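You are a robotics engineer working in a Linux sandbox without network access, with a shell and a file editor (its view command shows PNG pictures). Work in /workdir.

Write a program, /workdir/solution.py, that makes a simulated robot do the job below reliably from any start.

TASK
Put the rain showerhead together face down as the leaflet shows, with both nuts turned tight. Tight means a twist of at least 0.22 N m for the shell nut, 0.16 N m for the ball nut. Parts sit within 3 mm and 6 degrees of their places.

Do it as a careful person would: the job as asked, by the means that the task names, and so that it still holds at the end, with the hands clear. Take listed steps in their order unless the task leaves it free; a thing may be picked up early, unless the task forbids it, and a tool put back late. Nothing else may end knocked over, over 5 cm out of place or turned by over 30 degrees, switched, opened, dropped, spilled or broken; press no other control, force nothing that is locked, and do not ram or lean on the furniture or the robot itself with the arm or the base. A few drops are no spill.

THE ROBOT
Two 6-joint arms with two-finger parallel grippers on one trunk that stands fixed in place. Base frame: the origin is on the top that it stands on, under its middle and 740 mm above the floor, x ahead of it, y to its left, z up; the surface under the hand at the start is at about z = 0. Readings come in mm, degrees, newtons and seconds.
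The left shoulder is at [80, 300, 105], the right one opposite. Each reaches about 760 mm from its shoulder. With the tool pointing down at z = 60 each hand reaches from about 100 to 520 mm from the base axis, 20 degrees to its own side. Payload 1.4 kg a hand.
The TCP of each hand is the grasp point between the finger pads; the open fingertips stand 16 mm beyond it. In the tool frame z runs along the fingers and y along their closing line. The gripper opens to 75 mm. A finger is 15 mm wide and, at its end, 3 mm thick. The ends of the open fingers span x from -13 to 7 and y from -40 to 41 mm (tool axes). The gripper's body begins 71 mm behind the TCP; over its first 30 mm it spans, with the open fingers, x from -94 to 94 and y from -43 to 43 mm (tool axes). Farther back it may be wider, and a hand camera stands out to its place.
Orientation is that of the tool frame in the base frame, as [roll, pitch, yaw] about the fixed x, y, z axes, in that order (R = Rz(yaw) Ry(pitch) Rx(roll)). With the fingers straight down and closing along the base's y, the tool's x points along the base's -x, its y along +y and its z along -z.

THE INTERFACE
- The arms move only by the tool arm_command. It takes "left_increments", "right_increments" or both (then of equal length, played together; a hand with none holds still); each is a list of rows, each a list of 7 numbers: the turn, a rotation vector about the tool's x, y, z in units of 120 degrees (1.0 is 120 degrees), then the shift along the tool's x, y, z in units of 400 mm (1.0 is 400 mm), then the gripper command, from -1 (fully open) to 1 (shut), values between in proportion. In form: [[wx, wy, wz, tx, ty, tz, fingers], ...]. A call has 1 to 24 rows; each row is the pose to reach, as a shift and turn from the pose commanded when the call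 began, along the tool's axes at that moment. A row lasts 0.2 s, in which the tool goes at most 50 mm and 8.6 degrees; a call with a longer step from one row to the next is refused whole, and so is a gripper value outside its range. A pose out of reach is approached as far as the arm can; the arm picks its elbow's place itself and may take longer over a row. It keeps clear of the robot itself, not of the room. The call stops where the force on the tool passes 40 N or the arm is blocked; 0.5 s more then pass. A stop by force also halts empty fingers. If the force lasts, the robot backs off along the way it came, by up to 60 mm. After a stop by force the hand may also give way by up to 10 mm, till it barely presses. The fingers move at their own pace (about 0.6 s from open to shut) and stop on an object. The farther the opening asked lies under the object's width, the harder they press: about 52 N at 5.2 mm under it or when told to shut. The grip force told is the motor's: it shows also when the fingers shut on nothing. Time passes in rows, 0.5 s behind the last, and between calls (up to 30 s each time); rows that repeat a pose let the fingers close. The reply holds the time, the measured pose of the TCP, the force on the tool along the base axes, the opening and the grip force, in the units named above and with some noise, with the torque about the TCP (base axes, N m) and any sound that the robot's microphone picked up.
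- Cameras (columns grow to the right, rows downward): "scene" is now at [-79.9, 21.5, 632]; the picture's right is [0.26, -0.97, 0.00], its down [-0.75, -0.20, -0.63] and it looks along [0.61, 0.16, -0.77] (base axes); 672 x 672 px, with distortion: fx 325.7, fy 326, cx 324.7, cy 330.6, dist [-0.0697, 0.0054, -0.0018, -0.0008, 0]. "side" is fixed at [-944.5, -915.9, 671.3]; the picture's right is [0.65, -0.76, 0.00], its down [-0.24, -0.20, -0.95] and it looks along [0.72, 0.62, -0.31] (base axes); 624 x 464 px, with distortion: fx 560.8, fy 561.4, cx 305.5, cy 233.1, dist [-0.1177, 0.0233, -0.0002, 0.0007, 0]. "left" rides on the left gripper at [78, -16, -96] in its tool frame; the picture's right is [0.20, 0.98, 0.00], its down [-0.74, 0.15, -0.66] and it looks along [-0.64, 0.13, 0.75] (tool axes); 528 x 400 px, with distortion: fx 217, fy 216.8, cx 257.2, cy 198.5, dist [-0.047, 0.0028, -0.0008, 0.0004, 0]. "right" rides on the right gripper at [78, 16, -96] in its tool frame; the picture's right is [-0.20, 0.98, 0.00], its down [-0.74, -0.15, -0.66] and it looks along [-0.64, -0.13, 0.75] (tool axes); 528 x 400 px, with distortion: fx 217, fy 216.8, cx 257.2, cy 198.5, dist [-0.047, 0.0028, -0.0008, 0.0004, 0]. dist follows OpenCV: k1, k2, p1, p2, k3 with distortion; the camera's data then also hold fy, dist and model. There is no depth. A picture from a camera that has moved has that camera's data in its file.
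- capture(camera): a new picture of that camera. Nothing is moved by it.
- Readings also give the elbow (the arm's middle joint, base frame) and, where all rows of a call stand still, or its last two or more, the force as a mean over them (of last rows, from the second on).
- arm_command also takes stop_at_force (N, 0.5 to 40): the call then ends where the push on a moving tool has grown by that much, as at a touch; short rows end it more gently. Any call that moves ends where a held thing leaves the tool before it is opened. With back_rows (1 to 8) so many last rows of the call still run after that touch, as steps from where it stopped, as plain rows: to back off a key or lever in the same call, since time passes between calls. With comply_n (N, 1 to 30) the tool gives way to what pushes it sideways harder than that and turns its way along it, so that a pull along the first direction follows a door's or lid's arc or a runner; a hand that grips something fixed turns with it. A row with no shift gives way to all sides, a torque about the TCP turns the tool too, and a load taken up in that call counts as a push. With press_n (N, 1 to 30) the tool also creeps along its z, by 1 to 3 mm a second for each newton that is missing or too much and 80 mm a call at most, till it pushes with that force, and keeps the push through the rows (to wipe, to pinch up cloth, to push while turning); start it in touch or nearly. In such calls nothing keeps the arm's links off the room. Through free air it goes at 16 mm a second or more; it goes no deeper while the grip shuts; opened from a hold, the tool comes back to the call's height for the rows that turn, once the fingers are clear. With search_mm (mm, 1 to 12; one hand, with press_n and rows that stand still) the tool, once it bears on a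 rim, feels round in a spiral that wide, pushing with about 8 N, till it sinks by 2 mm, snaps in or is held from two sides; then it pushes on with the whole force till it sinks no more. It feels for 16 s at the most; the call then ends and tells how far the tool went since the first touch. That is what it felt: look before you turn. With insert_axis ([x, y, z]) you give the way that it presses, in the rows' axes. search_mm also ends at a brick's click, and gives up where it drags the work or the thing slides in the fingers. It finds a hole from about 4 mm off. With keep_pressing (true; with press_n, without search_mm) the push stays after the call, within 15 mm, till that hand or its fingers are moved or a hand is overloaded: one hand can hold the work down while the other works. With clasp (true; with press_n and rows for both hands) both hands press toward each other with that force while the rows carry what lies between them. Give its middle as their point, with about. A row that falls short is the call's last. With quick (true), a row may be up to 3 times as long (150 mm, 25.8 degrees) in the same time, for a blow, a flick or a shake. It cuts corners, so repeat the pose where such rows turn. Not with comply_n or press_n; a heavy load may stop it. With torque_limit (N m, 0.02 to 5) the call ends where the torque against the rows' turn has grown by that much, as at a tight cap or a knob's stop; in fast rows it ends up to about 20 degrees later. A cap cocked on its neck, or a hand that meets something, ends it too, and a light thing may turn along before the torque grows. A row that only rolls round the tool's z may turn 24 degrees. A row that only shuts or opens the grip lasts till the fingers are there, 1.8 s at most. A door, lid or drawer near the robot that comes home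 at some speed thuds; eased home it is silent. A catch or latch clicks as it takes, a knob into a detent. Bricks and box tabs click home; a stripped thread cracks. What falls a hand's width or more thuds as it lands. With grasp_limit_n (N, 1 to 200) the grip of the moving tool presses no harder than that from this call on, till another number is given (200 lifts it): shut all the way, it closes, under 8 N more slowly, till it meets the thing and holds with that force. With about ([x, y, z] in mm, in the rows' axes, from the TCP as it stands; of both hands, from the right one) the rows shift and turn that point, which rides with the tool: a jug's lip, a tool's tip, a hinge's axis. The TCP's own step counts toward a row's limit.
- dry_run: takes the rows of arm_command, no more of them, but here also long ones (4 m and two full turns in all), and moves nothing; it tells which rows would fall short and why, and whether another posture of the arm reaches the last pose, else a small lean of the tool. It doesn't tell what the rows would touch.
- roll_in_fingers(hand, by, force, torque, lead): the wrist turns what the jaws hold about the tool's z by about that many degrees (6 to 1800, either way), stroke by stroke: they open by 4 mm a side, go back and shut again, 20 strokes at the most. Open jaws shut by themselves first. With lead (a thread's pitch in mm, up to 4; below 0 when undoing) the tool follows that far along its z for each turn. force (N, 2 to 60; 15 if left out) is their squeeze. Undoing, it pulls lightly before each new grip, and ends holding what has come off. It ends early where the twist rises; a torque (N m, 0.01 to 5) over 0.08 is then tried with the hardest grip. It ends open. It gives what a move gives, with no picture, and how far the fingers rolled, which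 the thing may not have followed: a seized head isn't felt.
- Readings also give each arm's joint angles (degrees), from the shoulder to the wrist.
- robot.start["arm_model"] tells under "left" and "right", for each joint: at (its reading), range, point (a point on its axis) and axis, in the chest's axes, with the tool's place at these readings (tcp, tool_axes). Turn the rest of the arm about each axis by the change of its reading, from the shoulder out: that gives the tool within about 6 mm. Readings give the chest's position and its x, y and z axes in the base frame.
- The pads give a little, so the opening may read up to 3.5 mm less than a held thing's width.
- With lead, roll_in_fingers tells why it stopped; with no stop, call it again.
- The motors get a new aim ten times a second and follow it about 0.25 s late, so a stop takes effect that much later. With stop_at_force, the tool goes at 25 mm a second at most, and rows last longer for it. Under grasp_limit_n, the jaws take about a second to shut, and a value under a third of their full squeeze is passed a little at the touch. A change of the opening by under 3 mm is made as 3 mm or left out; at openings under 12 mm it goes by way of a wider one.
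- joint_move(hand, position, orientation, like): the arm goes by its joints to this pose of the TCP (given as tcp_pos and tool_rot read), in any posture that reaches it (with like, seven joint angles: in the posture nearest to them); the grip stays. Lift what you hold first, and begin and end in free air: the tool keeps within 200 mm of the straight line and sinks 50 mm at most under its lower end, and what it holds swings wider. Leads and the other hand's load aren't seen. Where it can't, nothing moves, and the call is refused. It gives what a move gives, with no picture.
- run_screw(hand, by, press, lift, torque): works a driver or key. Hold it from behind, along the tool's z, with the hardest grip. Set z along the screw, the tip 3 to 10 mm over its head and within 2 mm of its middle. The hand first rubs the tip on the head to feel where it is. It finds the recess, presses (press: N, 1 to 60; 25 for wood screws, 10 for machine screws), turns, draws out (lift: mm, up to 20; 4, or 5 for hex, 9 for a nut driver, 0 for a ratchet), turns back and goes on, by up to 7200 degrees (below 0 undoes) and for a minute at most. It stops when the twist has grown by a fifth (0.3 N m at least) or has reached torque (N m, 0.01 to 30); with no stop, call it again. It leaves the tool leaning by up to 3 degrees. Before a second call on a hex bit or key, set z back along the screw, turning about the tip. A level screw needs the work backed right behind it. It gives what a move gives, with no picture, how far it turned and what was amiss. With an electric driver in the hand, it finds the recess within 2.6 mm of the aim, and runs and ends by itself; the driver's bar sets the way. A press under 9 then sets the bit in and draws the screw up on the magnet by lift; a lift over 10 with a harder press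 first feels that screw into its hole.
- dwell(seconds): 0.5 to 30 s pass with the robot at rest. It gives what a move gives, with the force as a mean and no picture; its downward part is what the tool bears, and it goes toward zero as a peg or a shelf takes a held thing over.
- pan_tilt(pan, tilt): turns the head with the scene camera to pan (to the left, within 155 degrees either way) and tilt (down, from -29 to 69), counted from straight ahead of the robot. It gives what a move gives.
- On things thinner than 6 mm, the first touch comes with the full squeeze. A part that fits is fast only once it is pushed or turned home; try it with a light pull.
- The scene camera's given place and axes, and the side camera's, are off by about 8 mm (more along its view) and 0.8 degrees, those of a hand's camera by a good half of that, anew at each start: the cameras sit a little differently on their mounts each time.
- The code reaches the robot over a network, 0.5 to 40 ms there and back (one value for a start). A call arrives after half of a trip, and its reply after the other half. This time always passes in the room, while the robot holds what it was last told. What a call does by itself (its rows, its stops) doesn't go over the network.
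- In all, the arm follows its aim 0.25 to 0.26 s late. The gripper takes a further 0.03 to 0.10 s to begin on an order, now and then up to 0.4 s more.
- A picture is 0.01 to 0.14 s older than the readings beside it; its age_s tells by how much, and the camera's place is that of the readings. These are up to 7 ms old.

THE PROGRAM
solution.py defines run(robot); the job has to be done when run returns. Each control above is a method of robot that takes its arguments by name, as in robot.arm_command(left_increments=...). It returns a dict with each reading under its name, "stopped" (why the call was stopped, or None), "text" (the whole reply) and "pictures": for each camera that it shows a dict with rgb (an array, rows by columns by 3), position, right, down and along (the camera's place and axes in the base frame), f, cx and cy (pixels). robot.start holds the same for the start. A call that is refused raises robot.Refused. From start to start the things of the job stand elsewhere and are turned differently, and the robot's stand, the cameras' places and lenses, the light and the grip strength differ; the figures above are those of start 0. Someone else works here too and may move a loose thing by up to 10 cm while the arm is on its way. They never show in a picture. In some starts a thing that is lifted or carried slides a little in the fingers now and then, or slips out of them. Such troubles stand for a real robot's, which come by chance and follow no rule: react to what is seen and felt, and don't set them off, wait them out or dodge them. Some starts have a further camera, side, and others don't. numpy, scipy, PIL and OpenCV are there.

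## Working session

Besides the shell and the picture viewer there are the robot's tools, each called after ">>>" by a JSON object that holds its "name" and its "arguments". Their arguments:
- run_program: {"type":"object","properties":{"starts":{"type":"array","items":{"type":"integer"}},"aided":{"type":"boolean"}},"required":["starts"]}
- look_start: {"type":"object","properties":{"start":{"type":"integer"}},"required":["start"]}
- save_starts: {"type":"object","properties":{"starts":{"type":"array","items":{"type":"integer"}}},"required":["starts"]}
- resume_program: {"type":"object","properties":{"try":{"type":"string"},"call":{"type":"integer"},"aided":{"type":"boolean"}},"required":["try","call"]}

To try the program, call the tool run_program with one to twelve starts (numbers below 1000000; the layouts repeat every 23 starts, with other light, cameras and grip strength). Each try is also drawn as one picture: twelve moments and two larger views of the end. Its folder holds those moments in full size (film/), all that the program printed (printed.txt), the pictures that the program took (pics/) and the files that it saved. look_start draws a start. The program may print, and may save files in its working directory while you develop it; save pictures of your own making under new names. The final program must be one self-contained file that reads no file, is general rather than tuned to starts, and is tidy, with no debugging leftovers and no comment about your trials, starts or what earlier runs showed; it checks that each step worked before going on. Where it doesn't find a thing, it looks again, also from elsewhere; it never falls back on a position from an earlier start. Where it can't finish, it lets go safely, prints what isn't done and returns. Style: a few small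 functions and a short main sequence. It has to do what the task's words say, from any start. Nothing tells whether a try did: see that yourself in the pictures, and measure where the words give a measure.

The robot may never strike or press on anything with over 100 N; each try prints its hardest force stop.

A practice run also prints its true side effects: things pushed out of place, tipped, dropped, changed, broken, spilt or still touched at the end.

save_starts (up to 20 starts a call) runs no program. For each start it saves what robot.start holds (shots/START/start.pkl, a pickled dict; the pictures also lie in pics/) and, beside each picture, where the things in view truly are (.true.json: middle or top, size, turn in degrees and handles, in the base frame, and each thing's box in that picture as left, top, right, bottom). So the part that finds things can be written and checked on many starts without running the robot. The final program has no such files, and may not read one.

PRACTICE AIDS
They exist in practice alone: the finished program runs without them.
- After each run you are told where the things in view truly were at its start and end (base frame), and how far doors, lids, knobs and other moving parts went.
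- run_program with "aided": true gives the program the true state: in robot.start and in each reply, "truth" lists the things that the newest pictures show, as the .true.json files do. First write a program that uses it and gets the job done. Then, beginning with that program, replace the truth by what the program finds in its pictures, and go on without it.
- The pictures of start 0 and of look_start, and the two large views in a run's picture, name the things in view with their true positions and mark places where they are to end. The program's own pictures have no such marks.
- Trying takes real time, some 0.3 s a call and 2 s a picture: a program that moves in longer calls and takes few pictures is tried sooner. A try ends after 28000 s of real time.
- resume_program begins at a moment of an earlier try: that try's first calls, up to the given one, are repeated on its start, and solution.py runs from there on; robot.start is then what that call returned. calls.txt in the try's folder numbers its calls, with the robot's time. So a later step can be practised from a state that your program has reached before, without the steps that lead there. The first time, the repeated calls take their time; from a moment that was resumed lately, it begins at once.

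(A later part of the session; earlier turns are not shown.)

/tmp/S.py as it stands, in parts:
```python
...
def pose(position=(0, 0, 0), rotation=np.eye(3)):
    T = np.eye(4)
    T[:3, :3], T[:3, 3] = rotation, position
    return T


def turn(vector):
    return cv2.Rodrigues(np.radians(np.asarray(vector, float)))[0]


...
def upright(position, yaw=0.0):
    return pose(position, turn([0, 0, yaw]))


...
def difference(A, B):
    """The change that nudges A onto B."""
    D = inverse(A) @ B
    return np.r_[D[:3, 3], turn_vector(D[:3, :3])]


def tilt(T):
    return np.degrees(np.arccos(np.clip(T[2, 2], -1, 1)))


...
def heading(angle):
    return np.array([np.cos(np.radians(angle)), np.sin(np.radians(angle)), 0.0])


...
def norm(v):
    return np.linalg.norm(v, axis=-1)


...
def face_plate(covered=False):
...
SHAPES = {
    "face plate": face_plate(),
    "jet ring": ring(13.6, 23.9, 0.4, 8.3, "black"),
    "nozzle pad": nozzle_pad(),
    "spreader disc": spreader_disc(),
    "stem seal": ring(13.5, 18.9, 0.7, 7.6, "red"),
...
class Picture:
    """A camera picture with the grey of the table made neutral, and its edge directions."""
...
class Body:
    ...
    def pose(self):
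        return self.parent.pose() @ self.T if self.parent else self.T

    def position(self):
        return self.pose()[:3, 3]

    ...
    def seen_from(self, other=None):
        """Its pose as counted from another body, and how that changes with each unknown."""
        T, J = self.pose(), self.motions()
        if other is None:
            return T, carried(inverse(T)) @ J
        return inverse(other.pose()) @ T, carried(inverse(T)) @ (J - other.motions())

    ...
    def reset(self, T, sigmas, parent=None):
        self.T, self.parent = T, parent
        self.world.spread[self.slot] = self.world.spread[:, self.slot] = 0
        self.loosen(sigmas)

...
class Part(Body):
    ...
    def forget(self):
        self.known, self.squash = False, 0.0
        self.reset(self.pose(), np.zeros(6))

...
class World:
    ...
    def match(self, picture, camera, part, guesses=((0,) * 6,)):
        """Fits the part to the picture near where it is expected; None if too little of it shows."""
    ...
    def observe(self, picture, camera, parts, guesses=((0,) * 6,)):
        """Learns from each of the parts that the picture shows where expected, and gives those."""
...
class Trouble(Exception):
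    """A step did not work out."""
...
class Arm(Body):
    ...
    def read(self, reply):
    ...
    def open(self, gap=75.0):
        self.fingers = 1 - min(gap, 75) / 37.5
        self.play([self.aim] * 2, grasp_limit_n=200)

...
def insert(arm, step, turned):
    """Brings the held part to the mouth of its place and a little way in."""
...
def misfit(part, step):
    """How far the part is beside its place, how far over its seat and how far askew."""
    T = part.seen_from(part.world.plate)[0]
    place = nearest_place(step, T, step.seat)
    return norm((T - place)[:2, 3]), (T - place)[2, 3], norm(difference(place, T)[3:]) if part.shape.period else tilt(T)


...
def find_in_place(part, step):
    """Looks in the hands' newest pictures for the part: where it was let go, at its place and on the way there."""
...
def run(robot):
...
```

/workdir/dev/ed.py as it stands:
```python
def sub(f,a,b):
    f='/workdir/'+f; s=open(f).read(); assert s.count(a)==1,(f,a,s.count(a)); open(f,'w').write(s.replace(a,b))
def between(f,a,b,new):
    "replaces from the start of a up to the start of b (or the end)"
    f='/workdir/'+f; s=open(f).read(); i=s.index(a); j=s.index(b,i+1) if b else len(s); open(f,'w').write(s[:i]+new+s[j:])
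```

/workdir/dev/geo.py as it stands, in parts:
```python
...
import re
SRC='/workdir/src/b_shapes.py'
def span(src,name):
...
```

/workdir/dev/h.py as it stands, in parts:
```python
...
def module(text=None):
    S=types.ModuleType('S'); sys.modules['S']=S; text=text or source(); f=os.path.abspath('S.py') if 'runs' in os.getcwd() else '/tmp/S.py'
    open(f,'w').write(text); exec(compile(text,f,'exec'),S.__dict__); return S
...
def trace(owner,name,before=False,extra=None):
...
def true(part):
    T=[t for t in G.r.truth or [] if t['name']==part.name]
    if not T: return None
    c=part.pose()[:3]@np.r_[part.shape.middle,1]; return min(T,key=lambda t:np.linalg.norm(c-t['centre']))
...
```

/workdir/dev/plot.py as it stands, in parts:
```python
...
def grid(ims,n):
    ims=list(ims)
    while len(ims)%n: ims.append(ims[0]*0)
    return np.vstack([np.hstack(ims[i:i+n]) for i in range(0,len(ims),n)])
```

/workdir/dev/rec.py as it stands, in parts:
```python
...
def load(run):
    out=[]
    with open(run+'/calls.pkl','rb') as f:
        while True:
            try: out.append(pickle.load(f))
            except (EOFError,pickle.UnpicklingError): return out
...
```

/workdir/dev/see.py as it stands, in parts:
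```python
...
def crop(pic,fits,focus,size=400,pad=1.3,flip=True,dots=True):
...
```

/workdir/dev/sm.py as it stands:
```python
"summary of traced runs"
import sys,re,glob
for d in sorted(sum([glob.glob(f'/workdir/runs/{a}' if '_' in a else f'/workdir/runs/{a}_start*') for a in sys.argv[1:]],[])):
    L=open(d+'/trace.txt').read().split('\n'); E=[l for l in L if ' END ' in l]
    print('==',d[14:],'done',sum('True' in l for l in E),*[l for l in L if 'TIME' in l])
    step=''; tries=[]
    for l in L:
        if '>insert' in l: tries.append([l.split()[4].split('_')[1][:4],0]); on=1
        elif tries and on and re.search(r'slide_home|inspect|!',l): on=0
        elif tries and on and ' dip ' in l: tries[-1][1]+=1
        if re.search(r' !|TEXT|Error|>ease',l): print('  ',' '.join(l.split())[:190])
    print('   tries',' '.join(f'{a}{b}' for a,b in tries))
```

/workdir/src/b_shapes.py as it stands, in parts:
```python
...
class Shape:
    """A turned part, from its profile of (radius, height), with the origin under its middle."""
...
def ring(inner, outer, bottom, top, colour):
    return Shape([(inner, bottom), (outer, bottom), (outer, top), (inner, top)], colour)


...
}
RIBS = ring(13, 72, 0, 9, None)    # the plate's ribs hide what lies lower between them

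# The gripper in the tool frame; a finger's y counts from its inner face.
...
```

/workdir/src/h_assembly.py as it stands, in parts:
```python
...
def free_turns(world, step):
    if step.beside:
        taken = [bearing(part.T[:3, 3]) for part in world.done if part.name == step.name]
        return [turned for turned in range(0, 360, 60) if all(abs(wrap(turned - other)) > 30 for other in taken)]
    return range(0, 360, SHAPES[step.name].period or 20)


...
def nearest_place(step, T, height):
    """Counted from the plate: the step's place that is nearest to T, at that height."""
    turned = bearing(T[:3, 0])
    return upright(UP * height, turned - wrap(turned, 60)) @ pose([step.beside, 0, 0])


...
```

View /workdir/m1.png

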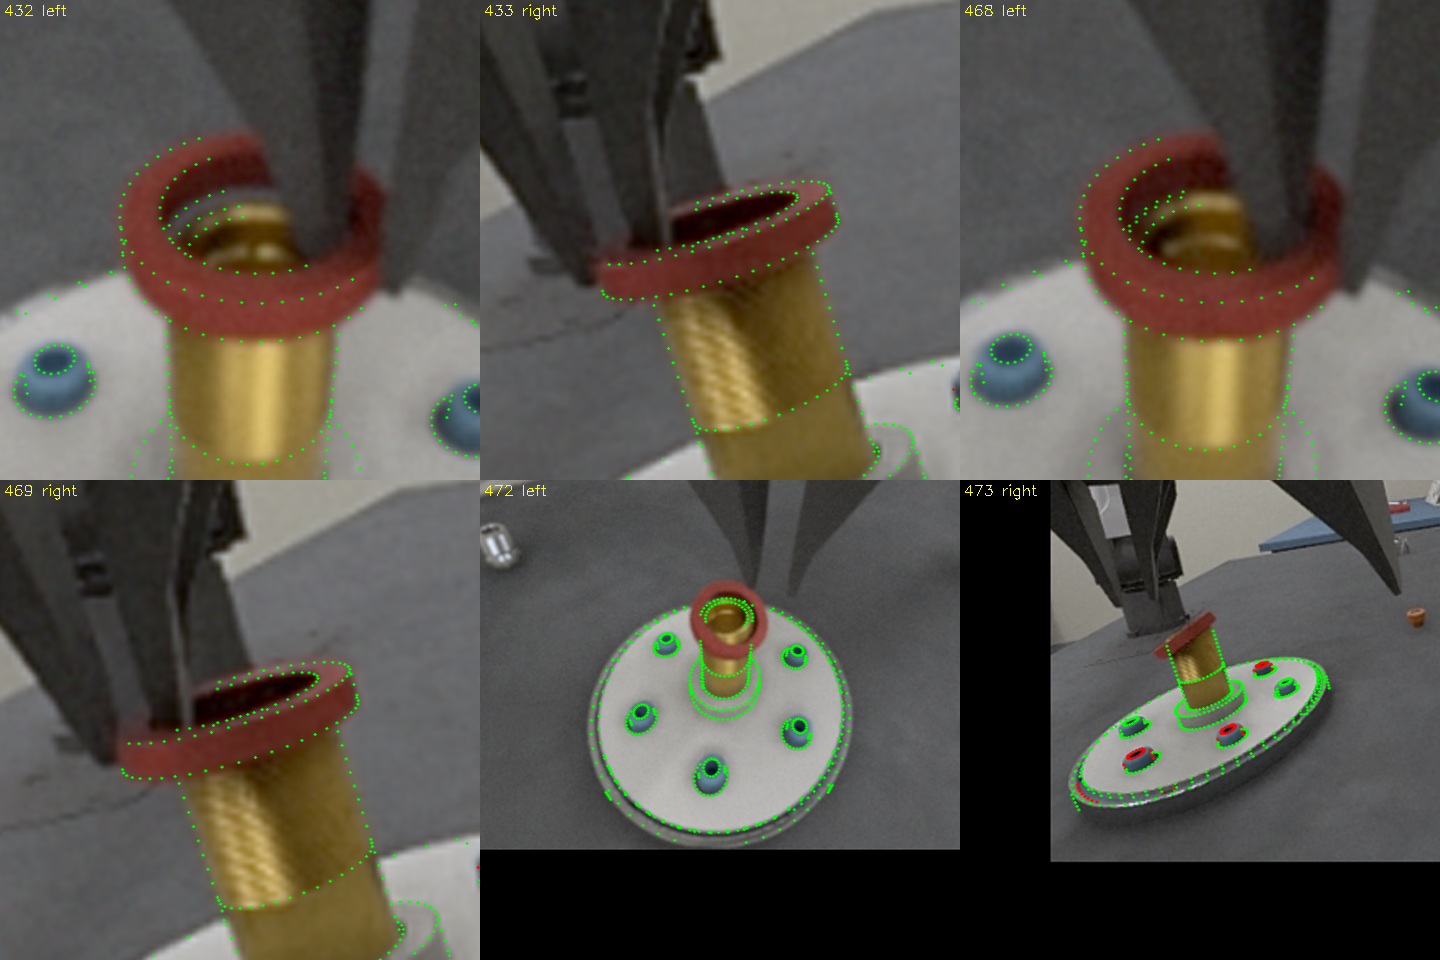

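```bash
cd /workdir && for d in runs/04[145]_start*; do l=$(grep -m1 ">take_hold stem_seal" $d/trace.txt | sed 's/.*seal//'); grep -h "\(dip\|press\) .*stem seal" $d/trace.txt | python3 -c "
import sys,re
o=[]
for l in sys.stdin:
    v=re.findall(r'\[([^\]]*)\]',l); o.append(l.split()[2][0]+'%s/%s'%(v[1].split()[2],l.split('= ')[1].split()[0]))
if o: print('$d'[5:],'$l',*o)"; done; grep -h "FORGET\|!find_in" runs/041_start3/trace.txt | head -3
```

```text
041_start0  (21.01,59.11,15,R) d19.5/0.25 d19.9/-2.07 d19.4/-1.54 d17.5/-1.21 d17.8/-1.39 d17.6/-0.68 p17.6/-1.19 d18.3/-1.69 d17.6/-0.99 p17.6/-0.96 d18.1/-1.63
041_start1  (49.63,28.76,25,R) d18.3/-1.18 p18.3/-1.32 d17.9/-0.90 p17.9/-1.03 d18.1/-1.22 d18./-0.94 p18./-1.15 d17.8/-0.86 p17.8/-1.00 d17.9/-1.04 p17.9/-1.15 d17.9/-0.79 p17.9/-0.93 d17.9/-1.16 p17.9/-1.43
041_start2  (48.34,-4.79,25,R) d20.4/-1.74
041_start3  (12.51,-2.50,15,R) d17.3/-0.86 p17.3/-0.68 d17.3/-0.95 p17.3/-0.86 d17.5/-0.93 p17.5/-0.84 d17.4/-0.98 p17.4/-0.91 d17.3/-0.74 p17.3/-0.54 d17.4/-1.53
041_start4  (13.79,40.55,15,R) d19.4/0.58
041_start5  (43.22,34.66,15,R) d20.6/-1.32
044_start13  (11.11,3.97,15,L) d19.2/-1.81
044_start14  (7.56,-74.91,15,L) d19.5/-1.39
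044_start4  (13.71,40.43,15,R) d19.7/0.18 d18.1/-1.58
044_start5  (42.88,31.85,15,R) d18.7/-1.64
044_start7  (52.07,-9.47,25,L) d20.4/0.79 p20.4/-1.30
045_start10  (50.14,-28.67,15,L) d18.2/-0.42 p18.2/-0.48 d18./-0.05 p18./-0.24 d18./0.15 p18./-0.06 d18.1/-0.29 p18.1/-0.28 d18.2/-0.59 p18.2/-0.89
045_start11  (16.96,-27.28,25,R) d21.1/-2.29
045_start12  (49.39,-27.78,25,L) d20.6/-1.29
045_start19  (26.10,-38.00,35,L) d18.2/-1.42
045_start6  (9.42,-8.13,15,R) d19.7/-1.61
045_start8  (45.71,32.56,15,R) d18.8/-2.00
045_start9  (25.35,-64.77,15,L) d18.6/-0.47 d19.5/-2.38
 815 1050   !find_in_place Trouble('the stem seal is not at its place')
 830 1070  !find_in_place Trouble('the stem seal is not at its place')
 948 1197  !find_in_place Trouble('the stem seal is not at its place')
```

```bash
cd /workdir && cat > dev/lk.py <<'E'
"statistics of looks at done parts"
import sys,re,glob,collections,numpy as np
D=collections.defaultdict(list)
for d in sum([glob.glob(f'/workdir/runs/{a}_start*') for a in sys.argv[1:]],[]):
    step=None
    for l in open(d+'/trace.txt'):
        if '>fit' in l: n=l.split()[3].split('_'); step=n[0][:2]+n[1][:4]
        if ' look ' in l and 'faplat' in l and step:
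            for m in re.finditer(r'(#?)(\w+):([\d.]+)/(\d+)',l):
                D[m[2]+('*' if m[2]==step and step!='nopad' else '')].append((not m[1],float(m[3]),int(m[4])))
for k,v in sorted(D.items()):
    v=np.array(v); g=v[v[:,0]>0]; print(f'{k:9s}{len(v):6d} good {v[:,0].mean():.2f} agree',np.percentile(v[:,1],[5,50]),'surprise',np.percentile(g[:,2],[50,90,99]) if len(g) else '')
E
python dev/lk.py 044 045; python dev/sm.py 045 | grep "tries\|=="
```

```text
bajoin      136 good 0.98 agree [0.4975 0.67  ] surprise [ 1.  4. 10.]
bajoin*      30 good 1.00 agree [0.56  0.655] surprise [1.   3.1  9.84]
banut        26 good 1.00 agree [0.71 0.78] surprise [0.5 2.  6. ]
banut*       40 good 1.00 agree [0.5695 0.745 ] surprise [ 2.    9.   14.61]
baseat      196 good 0.98 agree [0.595 0.765] surprise [1.  2.9 5. ]
baseat*      35 good 1.00 agree [0.597 0.78 ] surprise [2.   4.   7.98]
bashel      534 good 0.99 agree [0.54 0.73] surprise [ 2.  5. 20.]
bashel*      44 good 1.00 agree [0.5815 0.77  ] surprise [ 4.    6.7  15.13]
faplat     1874 good 0.97 agree [0.47 0.67] surprise [ 2.    5.   11.82]
fllimi       56 good 0.64 agree [0.445 0.74 ] surprise [1.  3.5 7. ]
fllimi*      40 good 0.78 agree [0.4195 0.71  ] surprise [ 2.   5.  18.9]
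instra       53 good 1.00 agree [0.506 0.64 ] surprise [1.   2.   3.96]
instra*       5 good 1.00 agree [0.526 0.59 ] surprise [3.   7.4  8.84]
jering      631 good 0.89 agree [0.39 0.63] surprise [ 3. 11. 21.]
jering*      85 good 0.76 agree [0.272 0.59 ] surprise [ 3.   12.6  23.72]
nopad      3096 good 0.93 agree [0.6 0.8] surprise [ 1.  5. 14.]
shnut       455 good 1.00 agree [0.66 0.79] surprise [0. 1. 4.]
shnut*       33 good 1.00 agree [0.716 0.86 ] surprise [ 2.    3.8  12.84]
spdisc      230 good 0.83 agree [0.6435 0.83  ] surprise [ 1.    2.   10.22]
spdisc*      50 good 1.00 agree [0.7945 0.89  ] surprise [ 5.   13.   15.51]
stseal       25 good 0.96 agree [0.598 0.76 ] surprise [1. 4. 6.]
stseal*      44 good 0.98 agree [0.656 0.775] surprise [1.   1.8  3.58]
== 045_start10 done 8 1200 1381 TIME real 1289.62 cpu 99.96
   tries ring1 pad1 pad1 pad1 pad1 pad1 pad1 disc1 seal5
== 045_start11 done 16  995 1303 TIME real 1982.27 cpu 71.79
   tries ring1 pad1 pad1 pad1 pad1 pad1 pad1 disc1 seal1 shel1 nut1 limi8 limi1 seat1 join1 nut1 stra1
== 045_start12 done 16  779 1093 TIME real 1723.52 cpu 61.00
   tries ring1 pad1 pad1 pad1 pad1 pad1 pad1 disc1 seal1 shel1 nut1 limi1 seat1 join1 nut1 stra1
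== 045_start15 done 0  137  179 TIME real 172.86 cpu 14.66
   tries ring1
== 045_start16 done 0  163  217 TIME real 205.62 cpu 15.07
   tries ring1
== 045_start19 done 16  912 1256 TIME real 1819.61 cpu 65.78
   tries ring1 pad1 pad1 pad1 pad1 pad1 pad1 disc1 seal1 shel1 nut1 limi1 seat1 join1 nut1 stra1
== 045_start21 done 0  177  228 TIME real 209.78 cpu 15.05
   tries ring1
== 045_start6 done 16  893 1214 TIME real 1769.16 cpu 69.60
   tries ring1 pad1 pad1 pad1 pad1 pad1 pad1 disc1 seal1 shel1 nut1 limi1 seat1 join1 nut1 stra1
== 045_start8 done 16  931 1266 TIME real 1848.04 cpu 68.72
   tries ring1 pad1 pad1 pad1 pad1 pad1 pad1 disc1 seal1 shel1 nut1 limi1 seat1 join1 nut1 stra1
== 045_start9 done 16  834 1176 TIME real 1727.47 cpu 67.31
   tries ring1 pad1 pad1 pad1 pad1 pad1 pad1 disc1 seal1 shel1 nut1 limi1 seat1 join1 nut1 stra1
```

```bash
cd /workdir && dev/T 045_11 610 727 170 | grep "dip\|press\|>"; dev/T 045_6 795 822 230
```

```text
 612 824 dip R [546.6 -158.9 18.5] [2.1 0. 16. ] = -1.47 [1] [-1.4 -0.5 -0.5] [-8.5 -2.5 1.9] 
 620 838 >insert R flow_limiter 20
 625 843 dip R [231.6 5.2 94.7] [6.7 0.2 16.8] 9 = -0.63 [1] [-0.7 0.3 0.6] [-4.7 -7. 5.3] flow limiter: est [231.4 7.5 81.7] tilt 1.3 true [231 1 82] y-101 t1
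 627 846 press R [231.6 5.2 94.7] [6.7 0.2 16.8] 6 = -0.86 [2] [-0.5 -0.2 0.7] flow limiter: est [231.1 7. 81.8] tilt 1.1 true [231 1 82] y-101 t1
 641 858 dip R [231.1 4.6 94.5] [7.1 -0.1 16.4] 9 = -0.43 [1] [-0.5 0.3 -0.2] [-4.2 -5.6 4.2] flow limiter: est [231.9 6.3 81.9] tilt 1.7 true [231 1 82] y-103 t2
 643 861 press R [231.1 4.6 94.5] [7.1 -0.1 16.4] 6 = -1.24 [2] [-0.6 -0.4 -0.3] flow limiter: est [231.6 5.6 81.5] tilt 0.9 true [231 1 82] y-103 t3
 651 867 dip R [231.9 4.4 94.2] [7.3 0. 16. ] 9 = -0.51 [1] [-0.5 0.1 -0.2] [-3.4 -5. 4.3] flow limiter: est [231.7 5.5 81.8] tilt 0.2 true [232 1 82] y-102 t3
 653 870 press R [231.9 4.4 94.2] [7.3 0. 16. ] 6 = -0.84 [2] [-0.4 0.3 -0.3] flow limiter: est [232. 5.6 81.9] tilt 0.2 true [232 1 82] y-102 t3
 660 874 dip R [231.6 5.5 94.4] [7.2 0.1 16.3] 9 = -0.53 [1] [-0.6 0.2 0.1] [-2.7 -4.7 5.1] flow limiter: est [231.7 7.2 81.8] tilt 0.6 true [231 2 82] y-102 t5
 662 877 press R [231.6 5.5 94.4] [7.2 0.1 16.3] 6 = -0.48 [2] [-0. 0. 0.4] flow limiter: est [231.3 7.3 82.3] tilt 0.7 true [231 2 82] y-102 t5
 673 886 dip R [230.8 4.5 94.4] [7.7 -0.2 16. ] 9 = -1.16 [1] [-1.2 -0. -0.1] [-3.5 -5.9 3.3] flow limiter: est [230.7 5.8 81.1] tilt 0.9 true [231 2 82] y-102 t4
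 675 889 press R [230.8 4.5 94.4] [7.7 -0.2 16. ] 6 = -1.07 [2] [-0.4 0.4 -0.3] flow limiter: est [231.1 6. 81.9] tilt 0.8 true [231 2 82] y-102 t4
 695 908 dip R [232.5 6.2 93.7] [8. 0. 14.9] 9 = 0.14 [1] [0.2 -0.5 0.3] [-4.2 -6.1 3.8] flow limiter: est [231.7 6.2 82.4] tilt 0.5 true [232 2 82] y-101 t4
 697 911 press R [232.5 6.2 93.7] [8. 0. 14.9] 6 = -0.06 [2] [0.6 -0.6 0.3] flow limiter: est [231.7 6.2 82.8] tilt 0.4 true [232 2 82] y-100 t4
 710 922 dip R [231.4 7.6 93.2] [8.5 0.4 14.2] 9 = 0.12 [1] [0.1 0.2 -0.3] [-4.5 -6. 4.1] flow limiter: est [231.1 7. 82.4] tilt 0.2 true [231 4 82] y-96 t3
 712 925 press R [231.4 7.6 93.2] [8.5 0.4 14.2] 6 = -0.09 [2] [0.6 0.2 -0.1] flow limiter: est [231. 7.1 83. ] tilt 0.2 true [231 4 82] y-96 t3
 722 933 dip R [232.1 6.8 92.9] [8.9 0.5 13.6] 9 = 0.67 [1] [0.7 -0.1 0.2] [-5.1 -6.6 4.4] flow limiter: est [231.4 5.6 83. ] tilt 0.5 true [232 3 82] y-96 t4
 724 936 press R [232.1 6.8 92.9] [8.9 0.5 13.6] 6 = 0.80 [2] [1.3 0.1 0.1] flow limiter: est [231.5 5.8 83.6] tilt 0.5 true [232 3 82] y-96 t4
 726 936 >recover . flow_limiter
 795 1067 wring L -100 81.37 12 = -0.15 [1] Mz 0.07 tip [226.5 1.5 77.7] 33.20 no truth
 799 1074 look L banut:0.76/1 bashel:0.63/3 shnut:0.82/1 bajoin:0.72/1
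 800 1076 dip L [228.8 1. 95.8] [0. 0. 16.] = 0.47 [1] [0.3 0. -0.7] [-2. 2. 0.9] 
 801 1077 shut L 50 [1] 34.30 53.10
 802 1079 wring L 35 80.15 12 = -0.10 [1] Mz 0.13 tip [227.9 1.1 77.8] 34.00 no truth
 803 1081 wring L -30 80.15 12 = -0.06 [1] Mz 0.10 tip [227.3 0.9 78. ] 33.90 no truth
 804 1084 wring L -100 80.15 12 = -0.11 [1] Mz 0.05 tip [226.6 1. 77.4] 33.90 no truth
 808 1091 look L banut:0.72/0 bashel:0.60/4 shnut:0.81/1 bajoin:0.70/1
 810 1094 dip L [228.9 1.1 95. ] [0. 0. 16.] = 0.21 [1] [0.2 0.3 -0.1] [-1. 1.1 1. ] 
 811 1095 shut L 50 [1] 33.70 53.00
 812 1098 wring L 35 79.40 12 = -0.01 [1] Mz 0.20 tip [228.4 0.7 77.4] 33.50 no truth
 813 1100 wring L -30 79.40 12 = 0.46 [1] Mz 0.68 tip [225.5 3.6 77.3] 33.20 no truth
 814 1102 wring L -100 79.40 12 = 0.49 [1] Mz 0.68 tip [229.9 7.5 77.1] 33.00 no truth
 819 1112 travel R [291.8 -260.6 147.5] [1] [0.2 0.6 1. ]
 819 1112 watch R 121 [1] [-29.6 -337.9 177.2]
 819 1112 >inspect L ball_nut ball_nut
 820 1112 look L #bashel:0.45/24 shnut:0.50/16/c0.5 #bajoin:0.46/39
 821 1112 look R bashel:0.78/8 shnut:0.67/2 #bajoin:0.54/44
 821 1112 FORGET ball nut: est [233.9 5.4 83. ] tilt 0.2
 821 1112 CHECKPOINT 821 dump
 821 1112 !find_in_place Trouble('the ball nut is not at its place')
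 821 1112 >recover . ball_nut
```

```bash
cd /workdir && dev/T 045_11 605 655 200 | grep -v "dip\|press"; grep -m1 "find_in_place flow" runs/045_start11/trace.txt; grep "find_in_place shell" runs/045_start11/trace.txt;  python dev/see.py 045_start11 615:flow 622:flow 623:flow 628:flow 629:flow 645:flow 678:flow 679:flow n=4 size=380 pad=2.6
```

```text
 613 827 shut R 15 [1] 17.00 9.20
 613 827 take_hold = R [17]
 615 828 load 0.74/1/22 [-0.4 -0.5 -0.2 0.5 -1.2 0.1]
 617 836 travel R [230. 2.3 112.8] [2] [-0. -2.3 -1.2]
 618 838 travel L [299.6 205.4 131.1] [1] [1.6 0.3 -0.3]
 618 838 watch L 76 [1] [-23. 279. 157.3]
 619 838 look R #faplat:0.36/3 bashel:0.60/2 shnut:0.69/9
 619 838 load 0.52/6/22 [-1.5 -0.3 1.7 -0.4 0.6 0.1]
 620 838 look L faplat:0.66/6 bashel:0.79/2 shnut:0.88/1 fllimi:0.88/7
 620 838 >insert R flow_limiter 20
 622 840 look R faplat:0.51/3 bashel:0.62/2 shnut:0.71/1
 622 840 load 0.56/2/24 [-0.5 -0.2 0.2 -0.4 0.4 0.4]
 623 840 look L faplat:0.55/3 bashel:0.82/1 shnut:0.86/0 fllimi:0.86/0
 628 846 look R faplat:0.60/3 bashel:0.63/3 shnut:0.69/1
 628 846 load 0.75/3/25 [-0.6 -0.4 0.2 0.6 1.3 0.3]
 629 846 look L faplat:0.78/3 bashel:0.78/1 shnut:0.87/0 fllimi:0.53/2
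 631 848 look R faplat:0.48/4 bashel:0.70/6 shnut:0.67/1
 631 848 load 0.54/3/25 [-0.4 -0.1 0.3 -0.4 0.9 0. ]
 632 848 look L faplat:0.57/3 bashel:0.79/1 shnut:0.85/0 fllimi:0.75/2
 644 861 look R faplat:0.59/1 bashel:0.65/2 shnut:0.69/1
 644 861 load 0.78/1/25 [-0.4 0. 0.3 -0.3 -0.7 -0. ]
 645 861 look L faplat:0.78/2 bashel:0.82/1 shnut:0.87/0 fllimi:0.55/4
 647 863 look R faplat:0.42/2 bashel:0.62/3 shnut:0.70/1
 647 863 load 0.63/2/25 [-0.3 -0. 0.1 0.3 -0.1 0. ]
 648 863 look L faplat:0.54/2 bashel:0.79/1 shnut:0.87/0 fllimi:0.74/0
 654 870 look R faplat:0.61/1 bashel:0.63/2 shnut:0.64/1
 654 870 load 0.68/2/25 [-0.4 0. 0.1 1. 0.8 -0.1]
 655 870 look L faplat:0.72/2 bashel:0.78/1 shnut:0.87/0 fllimi:0.64/5

 776  996   find_in_place flow_limiter flow_limiter = None [0] (1.04,-0.93,1.40) TRUE r 1.0 z [68.0, 80.0] y-113 t0 plate [231.0, 2.0] y-37
 506  644   find_in_place shell_nut shell_nut = None [0] (1.07,5.11,1.59) TRUE r 0.0 z [55.0, 66.0] y151 t0 plate [229.0, -4.0] y40
 596  802    find_in_place shell_nut shell_nut = None [0] (0.88,-0.85,0.31) TRUE r 0.0 z [49.0, 60.0] y66 t0 plate [231.0, 1.0] y-37Traceback (most recent call last):
  File "/workdir/dev/see.py", line 25, in <module>
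    p=P[int(n)]; fits=F.get(int(n),[]); pic=S.Picture(p['pic'])
      ~^^^^^^^^
KeyError: 678
```

View /workdir/m1.png

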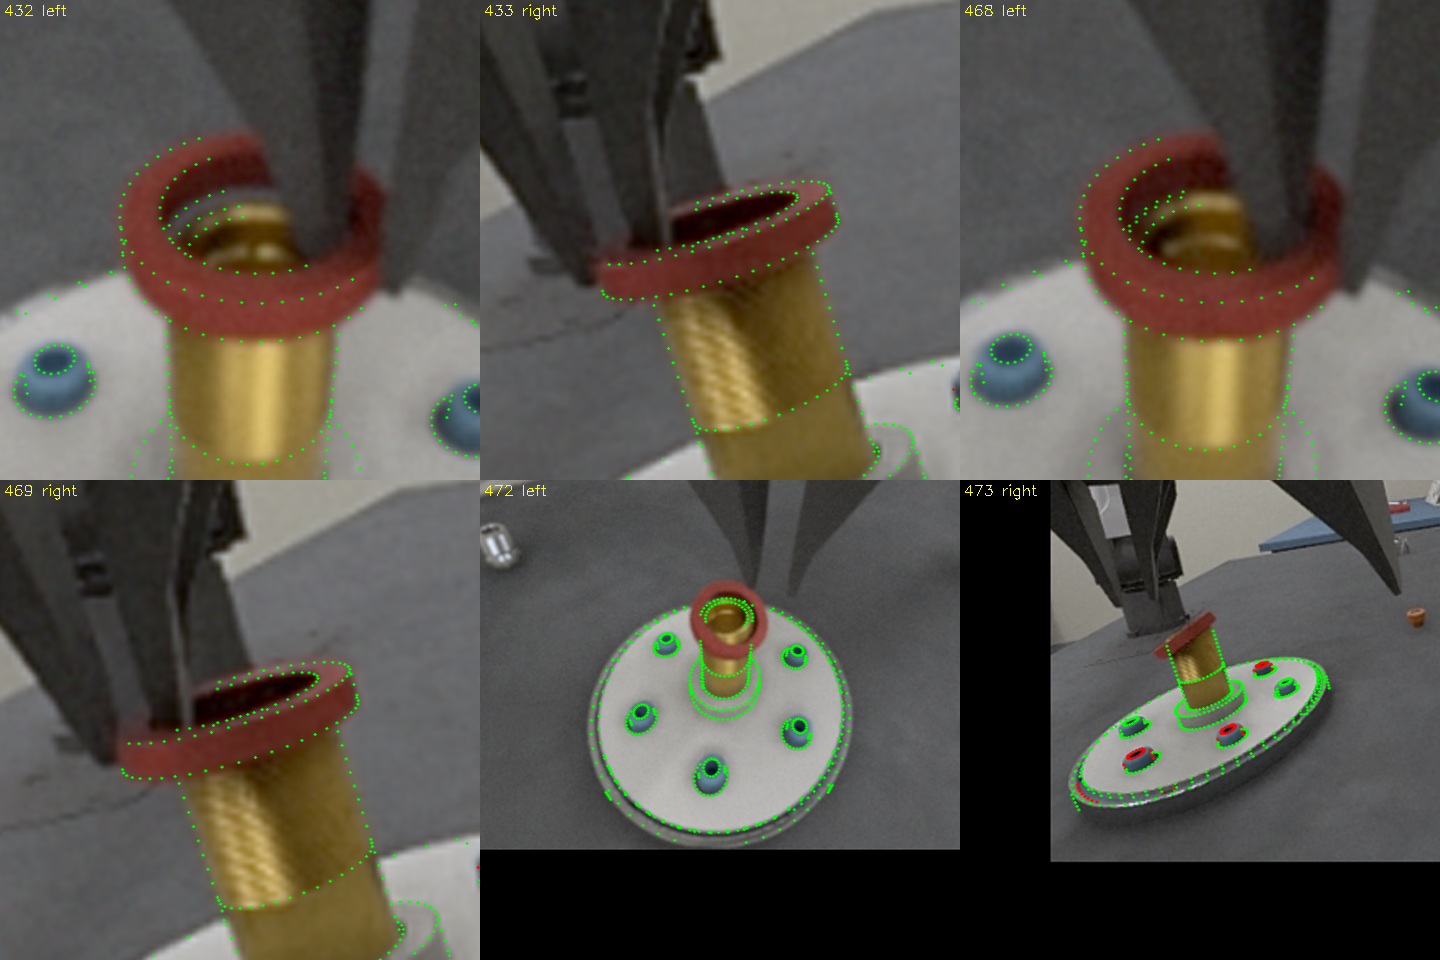

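```bash
cd /workdir && cat > dev/replay.py <<'E'
"replays a recorded run offline with its own code; dumps the world at each call of the named functions. usage: replay.py RUN_startS fn [fn..]"
import sys; sys.path.insert(0,'/workdir/dev')
from h import *
from rec import load
class End(BaseException): pass
def frames(run):
    L=[e for e in load(run) if e['name']=='capture']; F=sorted(glob.glob(run+'/pics/*.png'),key=lambda f:int(os.path.basename(f).split('_')[0]))[-len(L):]
    return {e['n']:(f,next(iter(e['data']['reply']['pictures'].values()))) for e,f in zip(L,F)}
class Replay:
    class Refused(Exception): pass
    def __init__(r,run):
        L=load(run); r.start=L[0]['data']; r.C={e['n']:e for e in L if isinstance(e['data'],dict) and 'reply' in e['data']}; r.F=frames(run); r.n=0; r.truth=None
    def __getattr__(r,name):
        def call(**k):
            r.n+=1
            if r.n>max(r.C): raise End
            if r.n not in r.C: raise r.Refused('replayed')
            e=r.C[r.n]
            if e['name']!=name: print('diverged',r.n,name,e['name']); raise End
            rep=dict(e['data']['reply']); r.truth=rep.get('truth') or r.truth
            if name=='capture': rep['pictures']={k['camera']:dict(r.F[r.n][1],rgb=cv2.imread(r.F[r.n][0])[...,::-1],n=r.n)}
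            return rep
        return call
def dump(S,r,run,tag,args):
    class P(pickle.Pickler):
        def persistent_id(s,o):
            if o is r: return 'robot'
            if isinstance(o,S.Picture): return ('pic',*r.F[o.n],o.n)
            if isinstance(o,S.Shape): return ('shape',next((k for k,v in S.SHAPES.items() if v is o),'covered'))
            if isinstance(o,S.Step): return ('step',o.name)
    P(open(f'/workdir/dumps/{tag}_{os.path.basename(run)}_{r.n:04d}.pkl','wb')).dump((args,r.truth))
def undump(f):
    S=sys.modules['S']
    class U(pickle.Unpickler):
        def persistent_load(s,i):
            if i=='robot': return None
            if i[0]=='pic': p=S.Picture(dict(i[2],rgb=cv2.imread(i[1])[...,::-1])); p.n=i[3]; return p
            return next(t for t in S.STEPS if t.name==i[1]) if i[0]=='step' else S.SHAPES.get(i[1]) or S.face_plate(True)
    return U(open(f,'rb')).load()
if __name__=='__main__':
    os.makedirs('/workdir/dumps',exist_ok=True); run='/workdir/runs/'+sys.argv[1]; S=module(open(run+'/S.py').read()); r=Replay(run); S.print=lambda *a:0
    init=S.Picture.__init__
    def pi(s,d): init(s,d); s.n=d['n']
    S.Picture.__init__=pi
    for name in sys.argv[2:]:
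        def w(*a,fn=getattr(S,name),name=name): dump(S,r,run,name,a); return fn(*a)
        setattr(S,name,w)
    try: S.run(r)
    except End: pass
    print(sys.argv[1],r.n,'of',max(r.C))
E
ls runs | grep "04[45]_" | xargs -P2 -I{} python dev/replay.py {} find_in_place; du -sh dumps; ls dumps | wc -l
```

```text
044_start13 915 of 917
044_start3 185 of 184
044_start14 1364 of 1366
044_start5 819 of 821
044_start4 901 of 903
044_start7 1063 of 1065
045_start10 1198 of 1200
045_start11 993 of 995
045_start15 135 of 137
045_start12 777 of 779
045_start16 161 of 163
045_start21 175 of 177
045_start19 910 of 912
045_start6 891 of 893
045_start8 929 of 931
045_start9 832 of 834
65M	dumps
233
```

```bash
cd /workdir && cat > dev/fip.py <<'E'
"find_in_place on dumps: fip.py [name filter] [-v]"
import sys; sys.path.insert(0,'/workdir/dev')
from replay import *
import collections
S=module(); D=collections.defaultdict(list); pat=[a for a in sys.argv[1:] if a!='-v']
for f in sorted(glob.glob('/workdir/dumps/find_in_place_*')):
    if pat and pat[0][0]=='0' and pat[0] not in f: continue
    (part,step),truth=undump(f)
    if pat and pat[0][0]!='0' and pat[0] not in part.name: continue
    G.r=types.SimpleNamespace(truth=truth); t0=time.time()
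    try: S.find_in_place(part,step); m=np.array(S.misfit(part,step))
    except S.Trouble: m=None
    t=true(part); tz=t['centre'][2]-step.seat-part.shape.height/2-.4 if t else np.nan; on=t and S.norm(np.array(t['centre'])[:2]-part.world.plate.position()[:2])<60
    bad=(m is None)==bool(on or not t) or m is not None and (abs(m[1]-tz)>2 or m[0]>2)
    if bad or '-v' in sys.argv: print(f[29:-4],part.name,m,'true',round(tz,1),t and t['tilt'],on,f'{time.time()-t0:.1f}s')
    if m is not None: D[part.name].append([m[0],abs(m[1]-tz),m[2],time.time()-t0])
for k,v in D.items(): print(f'{k:15s}',len(v),np.nanmean(v,0),np.nanmax(v,0))
E
python dev/fip.py
```

```text
044_start13_0876 ball nut [ 2.  -0.7  2.4] true nan None None 0.6s
045_start10_0473 stem seal None true 44.8 27 True 0.5s
045_start10_0490 stem seal None true 44.8 27 True 0.5s
045_start10_0610 stem seal None true 44.8 27 True 0.5s
045_start10_0730 stem seal None true 44.8 27 True 0.6s
045_start10_0850 stem seal None true 44.8 27 True 0.6s
045_start10_0970 stem seal None true 44.8 27 True 0.6s
045_start10_1090 stem seal None true 44.8 27 True 0.5s
045_start12_0738 ball nut [ 2.3 -1.8  1.4] true nan None None 0.6s
045_start15_0118 jet ring [2.5 3.8 1.6] true -0.6 0 True 0.8s
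045_start16_0144 jet ring [2.8 1.3 2. ] true -0.6 0 True 0.8s
045_start21_0158 jet ring [ 2.5 -2.1  3.4] true 30.4 10 True 0.8s
045_start6_0821 ball nut None true nan None None 0.6s
jet ring        16 [1.1 2.8 2.  0.8] [ 2.8 32.5  3.8  0.9]
nozzle pad      72 [0.7 0.4 1.4 0.3] [1.6 1.3 4.1 0.6]
spreader disc   12 [0.6 0.3 0.3 7.9] [1.  0.5 0.9 8.9]
stem seal       22 [0.6 0.4 0.9 0.6] [1.1 0.8 4.  0.7]
back shell      11 [0.8 0.6 0.4 0.7] [1.5 1.1 0.7 0.7]
shell nut       22 [0.6 0.4 0.7 0.4] [1.1 1.2 1.6 0.4]
flow limiter    11 [0.8 0.7 2.  0.2] [1.2 1.  3.9 0.2]
ball seat       11 [0.7 0.4 1.8 0.2] [1.5 0.9 2.8 0.2]
ball joint      10 [1.1 0.2 1.1 0.2] [1.9 0.4 2.4 0.2]
ball nut        21 [0.9 1.1 1.1 0.6] [2.3 1.1 3.4 0.7]
inlet strainer  10 [0.8 0.4 1.1 0.2] [1.8 0.8 2.3 0.2]
```

```bash
cd /workdir && python - <<'E'
import sys; sys.path.insert(0,'dev')
from ed import *
between('src/h_assembly.py','def find_in_place','def inspect','''def resting_places(world, step):
    """Counted from the plate: where a step's part may be, at home or stuck on its way, level or cocked."""
    shape, turns = SHAPES[step.name], free_turns(world, step) if step.beside else [0]
    for height, turned in product(np.arange(step.seat, step.mouth + 2, 3), turns):
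        level = nearest_place(step, upright(0, turned), height)
        yield level
        for angle, count, lowest in ((9, 4, step.seat + 5), (24, 8, max(step.mouth - 9, step.seat + 5))):
            for k in range(count if height > lowest and not shape.period else 0):
                yield level @ pose(shape.middle, turn(heading(360 * k / count) * angle)) @ pose(-shape.middle)


def find_in_place(part, step):
    """Looks in the hands' newest pictures for the part: where it was let go, at its place and on the way there."""
    world, free = part.world, 15 * (part.shape.period == 60)

    def merit(T):
        slack = 1 + tilt(T) / 12
        part.reset(T, np.array([0.6, 0.6, 0.8, 1.5, 1.5, 1.5 + free]) * slack, world.plate)
        finds = [world.match(arm.picture, arm.camera, part) for arm in world.arms]
        finds = [found for found in finds if found]
        agreeing = sum(found.good * found.agreement * len(found.marks) for found in finds)
        return agreeing / (10 + sum(len(found.marks) for found in finds)) - tilt(T) / 400

    places = [*resting_places(world, step), *[part.T] * (part.known and part.parent is world.plate)]
    part.known = True
    if merit(max(places, key=merit)) < 0.35:
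        part.forget()
        raise Trouble(f"the {part.name} is not at its place")
    for arm in world.arms:
        world.observe(arm.picture, arm.camera, [part])


''')
E
(python dev/fip.py jet -v; python dev/fip.py seal) & (python dev/fip.py nut; python dev/fip.py limit; python dev/fip.py strain;  python dev/fip.py back); wait
```

```text
044_start13_0110 jet ring [0.6 0.7 0.9] true -0.6 0 True 4.2s
044_start14_0154 jet ring [ 0.7 -1.   2.6] true -0.6 0 True 4.3s
044_start3_0164 jet ring [1.3 0.1 3.5] true -0.6 0 True 4.0s
044_start4_0146 jet ring [ 1.  -0.6  2.5] true -0.6 0 True 4.1s
044_start5_0125 jet ring [0.6 0.2 0.3] true -0.6 0 True 4.6s
044_start7_0175 jet ring [ 0.6 -1.1  1.8] true -0.6 0 True 4.5s
045_start10_0108 jet ring [ 0.8 -0.8  3.1] true -0.6 0 True 4.6s
045_start11_0143 jet ring [ 0.5  1.  10.1] true -0.6 0 True 4.4s
045_start12_0093 jet ring [0.6 0.3 0.1] true -0.6 0 True 4.6s
045_start15_0118 jet ring [2.5 3.8 1.6] true -0.6 0 True 4.7s
045_start16_0144 jet ring [2.8 1.3 2. ] true -0.6 0 True 4.7s
045_start19_0145 jet ring [0.6 0.2 0.2] true -0.6 0 True 4.4s
045_start21_0158 jet ring [ 0.6 30.3  9.4] true 30.4 10 True 4.3s
045_start6_0150 jet ring [ 0.9 -0.7  2.7] true -0.6 0 True 4.2s
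045_start8_0157 jet ring [0.5 0.1 0.3] true -0.6 0 True 4.4s
045_start9_0131 jet ring [ 0.4 -0.7  3.3] true -0.6 0 True 4.2s
jet ring        16 [0.9 0.9 2.8 4.4] [ 2.8  4.4 10.1  4.7]
044_start13_0876 ball nut [ 2.  -0.7  2.4] true nan None None 3.1s
045_start12_0738 ball nut [ 2.3 -1.8  1.4] true nan None None 3.4s
045_start6_0821 ball nut [ 2.2 20.3  9.3] true nan None None 3.5s
shell nut       22 [0.6 0.4 0.8 2.2] [1.1 1.2 1.6 2.4]
ball nut        22 [1.  1.1 1.5 3.4] [2.3 1.1 9.3 3.6]
flow limiter    11 [0.7 0.7 2.1 0.8] [1.2 1.  3.9 0.9]
inlet strainer  10 [0.8 0.4 1.2 0.9] [1.8 0.8 2.3 1. ]
stem seal       29 [0.6 0.4 7.3 3.7] [ 1.1  0.8 27.8  4. ]
back shell      11 [0.8 0.6 0.4 3.4] [1.5 1.1 0.7 3.7]
```

```bash
cd /workdir && python - <<'E'
import sys; sys.path.insert(0,'dev')
from ed import *
sub('src/b_shapes.py','''RIBS = ring(13, 72, 0, 9, None)    # the plate's ribs hide what lies lower between them
''','''# The plate's ribs hide what lies lower between them, and its inner rim drowns the edges next to it.
RIBS = Shape([(13, 0), (72, 0), (72, 9), (27.5, 9), (27.5, 14), (25, 14), (25, 9), (13, 9)])
''')
E
cat > dev/fip2.py <<'E'
"seat hypothesis details"
import sys; sys.path.insert(0,'/workdir/dev')
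from replay import *
from see import crop,grid,S
ims=[]
for f in sorted(glob.glob('/workdir/dumps/find_in_place_*_0[01]*')):
    (part,step),truth=undump(f); w=part.world
    if part.name!='jet ring': continue
    part.reset(S.pose(S.UP*3),[.6,.6,.8,1.5,1.5,1.5],w.plate); F=[w.match(a.picture,a.camera,part) for a in w.arms]
    print(f[29:-4],*[f'{x.agreement:.2f}/{x.surprise:2.0f}/c{x.colour:.2f}/{len(x.marks)} {S.difference(part.seen_from(a.camera)[0],x.T)[:3]}' if x else None for x,a in zip(F,w.arms)])
    ims+=[crop(a.picture,*[[('',x.good,x.T,x.marks)]]*2,size=240) for x,a in zip(F,w.arms) if x]
cv2.imwrite('/workdir/m1.png',grid(ims,8))
E
python dev/fip2.py
```

```text
044_start13_0110 0.72/ 2/c1.00/46 [0.4 0.5 0.8] 0.69/ 2/c1.00/66 [ 0.3 -0.   1.4]
044_start14_0154 0.60/ 2/c1.00/46 [0.  0.2 0.3] 0.55/ 1/c1.00/57 [ 0.7 -0.3  0.7]
044_start3_0164 0.55/ 1/c1.00/46 [-0.4 -0.2  0.4] 0.73/28/c1.00/65 [ 1.5 -2.1  4.1]
044_start4_0146 0.67/ 1/c1.00/46 [0.7 0.6 0.1] 0.71/ 1/c1.00/50 [0.4 0.2 0.6]
044_start5_0125 0.84/ 1/c1.00/46 [ 0.5 -0.3  0.1] 0.83/ 4/c0.97/61 [-0.2 -1.1  1.4]
044_start7_0175 0.74/ 1/c1.00/55 [ 0.  -0.   0.3] 0.58/ 0/c0.93/46 [ 0.4 -0.1  0.3]
045_start10_0108 0.55/ 4/c1.00/46 [-0.4  0.1  0. ] 0.73/ 2/c1.00/56 [ 0.1 -0.4  1.2]
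045_start11_0143 0.79/ 1/c1.00/46 [ 0.6 -0.1  0.4] 0.59/ 5/c1.00/66 [-0.6 -0.7  1.7]
045_start12_0093 0.75/ 1/c1.00/47 [0.2 0.4 0.7] 0.85/ 0/c1.00/48 [0.5 0.2 0.2]
045_start15_0118 0.76/26/c0.98/65 [-2.3  1.3  3.9] 0.76/ 1/c0.95/46 [ 0.2 -0.2  0.8]
045_start16_0144 0.56/ 2/c1.00/57 [-0.8 -0.2  0.6] 0.66/ 0/c1.00/44 [-0.1 -0.2  0.2]
045_start19_0145 0.72/ 3/c1.00/48 [-1.1 -0.4  0.6] 0.75/ 1/c0.95/47 [-0.1 -0.5  0.4]
045_start21_0158 0.49/26/c0.95/55 [-2.9  0.7 -2.3] 0.58/ 5/c0.58/46 [ 1.   0.6 -1.5]
045_start6_0150 0.80/ 1/c0.99/61 [ 0.3 -0.1  0.8] 0.76/ 1/c1.00/46 [ 0.5 -0.4  0.1]
045_start8_0157 0.59/ 1/c1.00/53 [ 0.3 -0.1  0.3] 0.77/ 0/c1.00/45 [ 0.3 -0.1  0.1]
045_start9_0131 0.74/ 0/c1.00/46 [0.4 0.3 0.1] 0.79/ 2/c1.00/59 [0.  0.  1.1]
```

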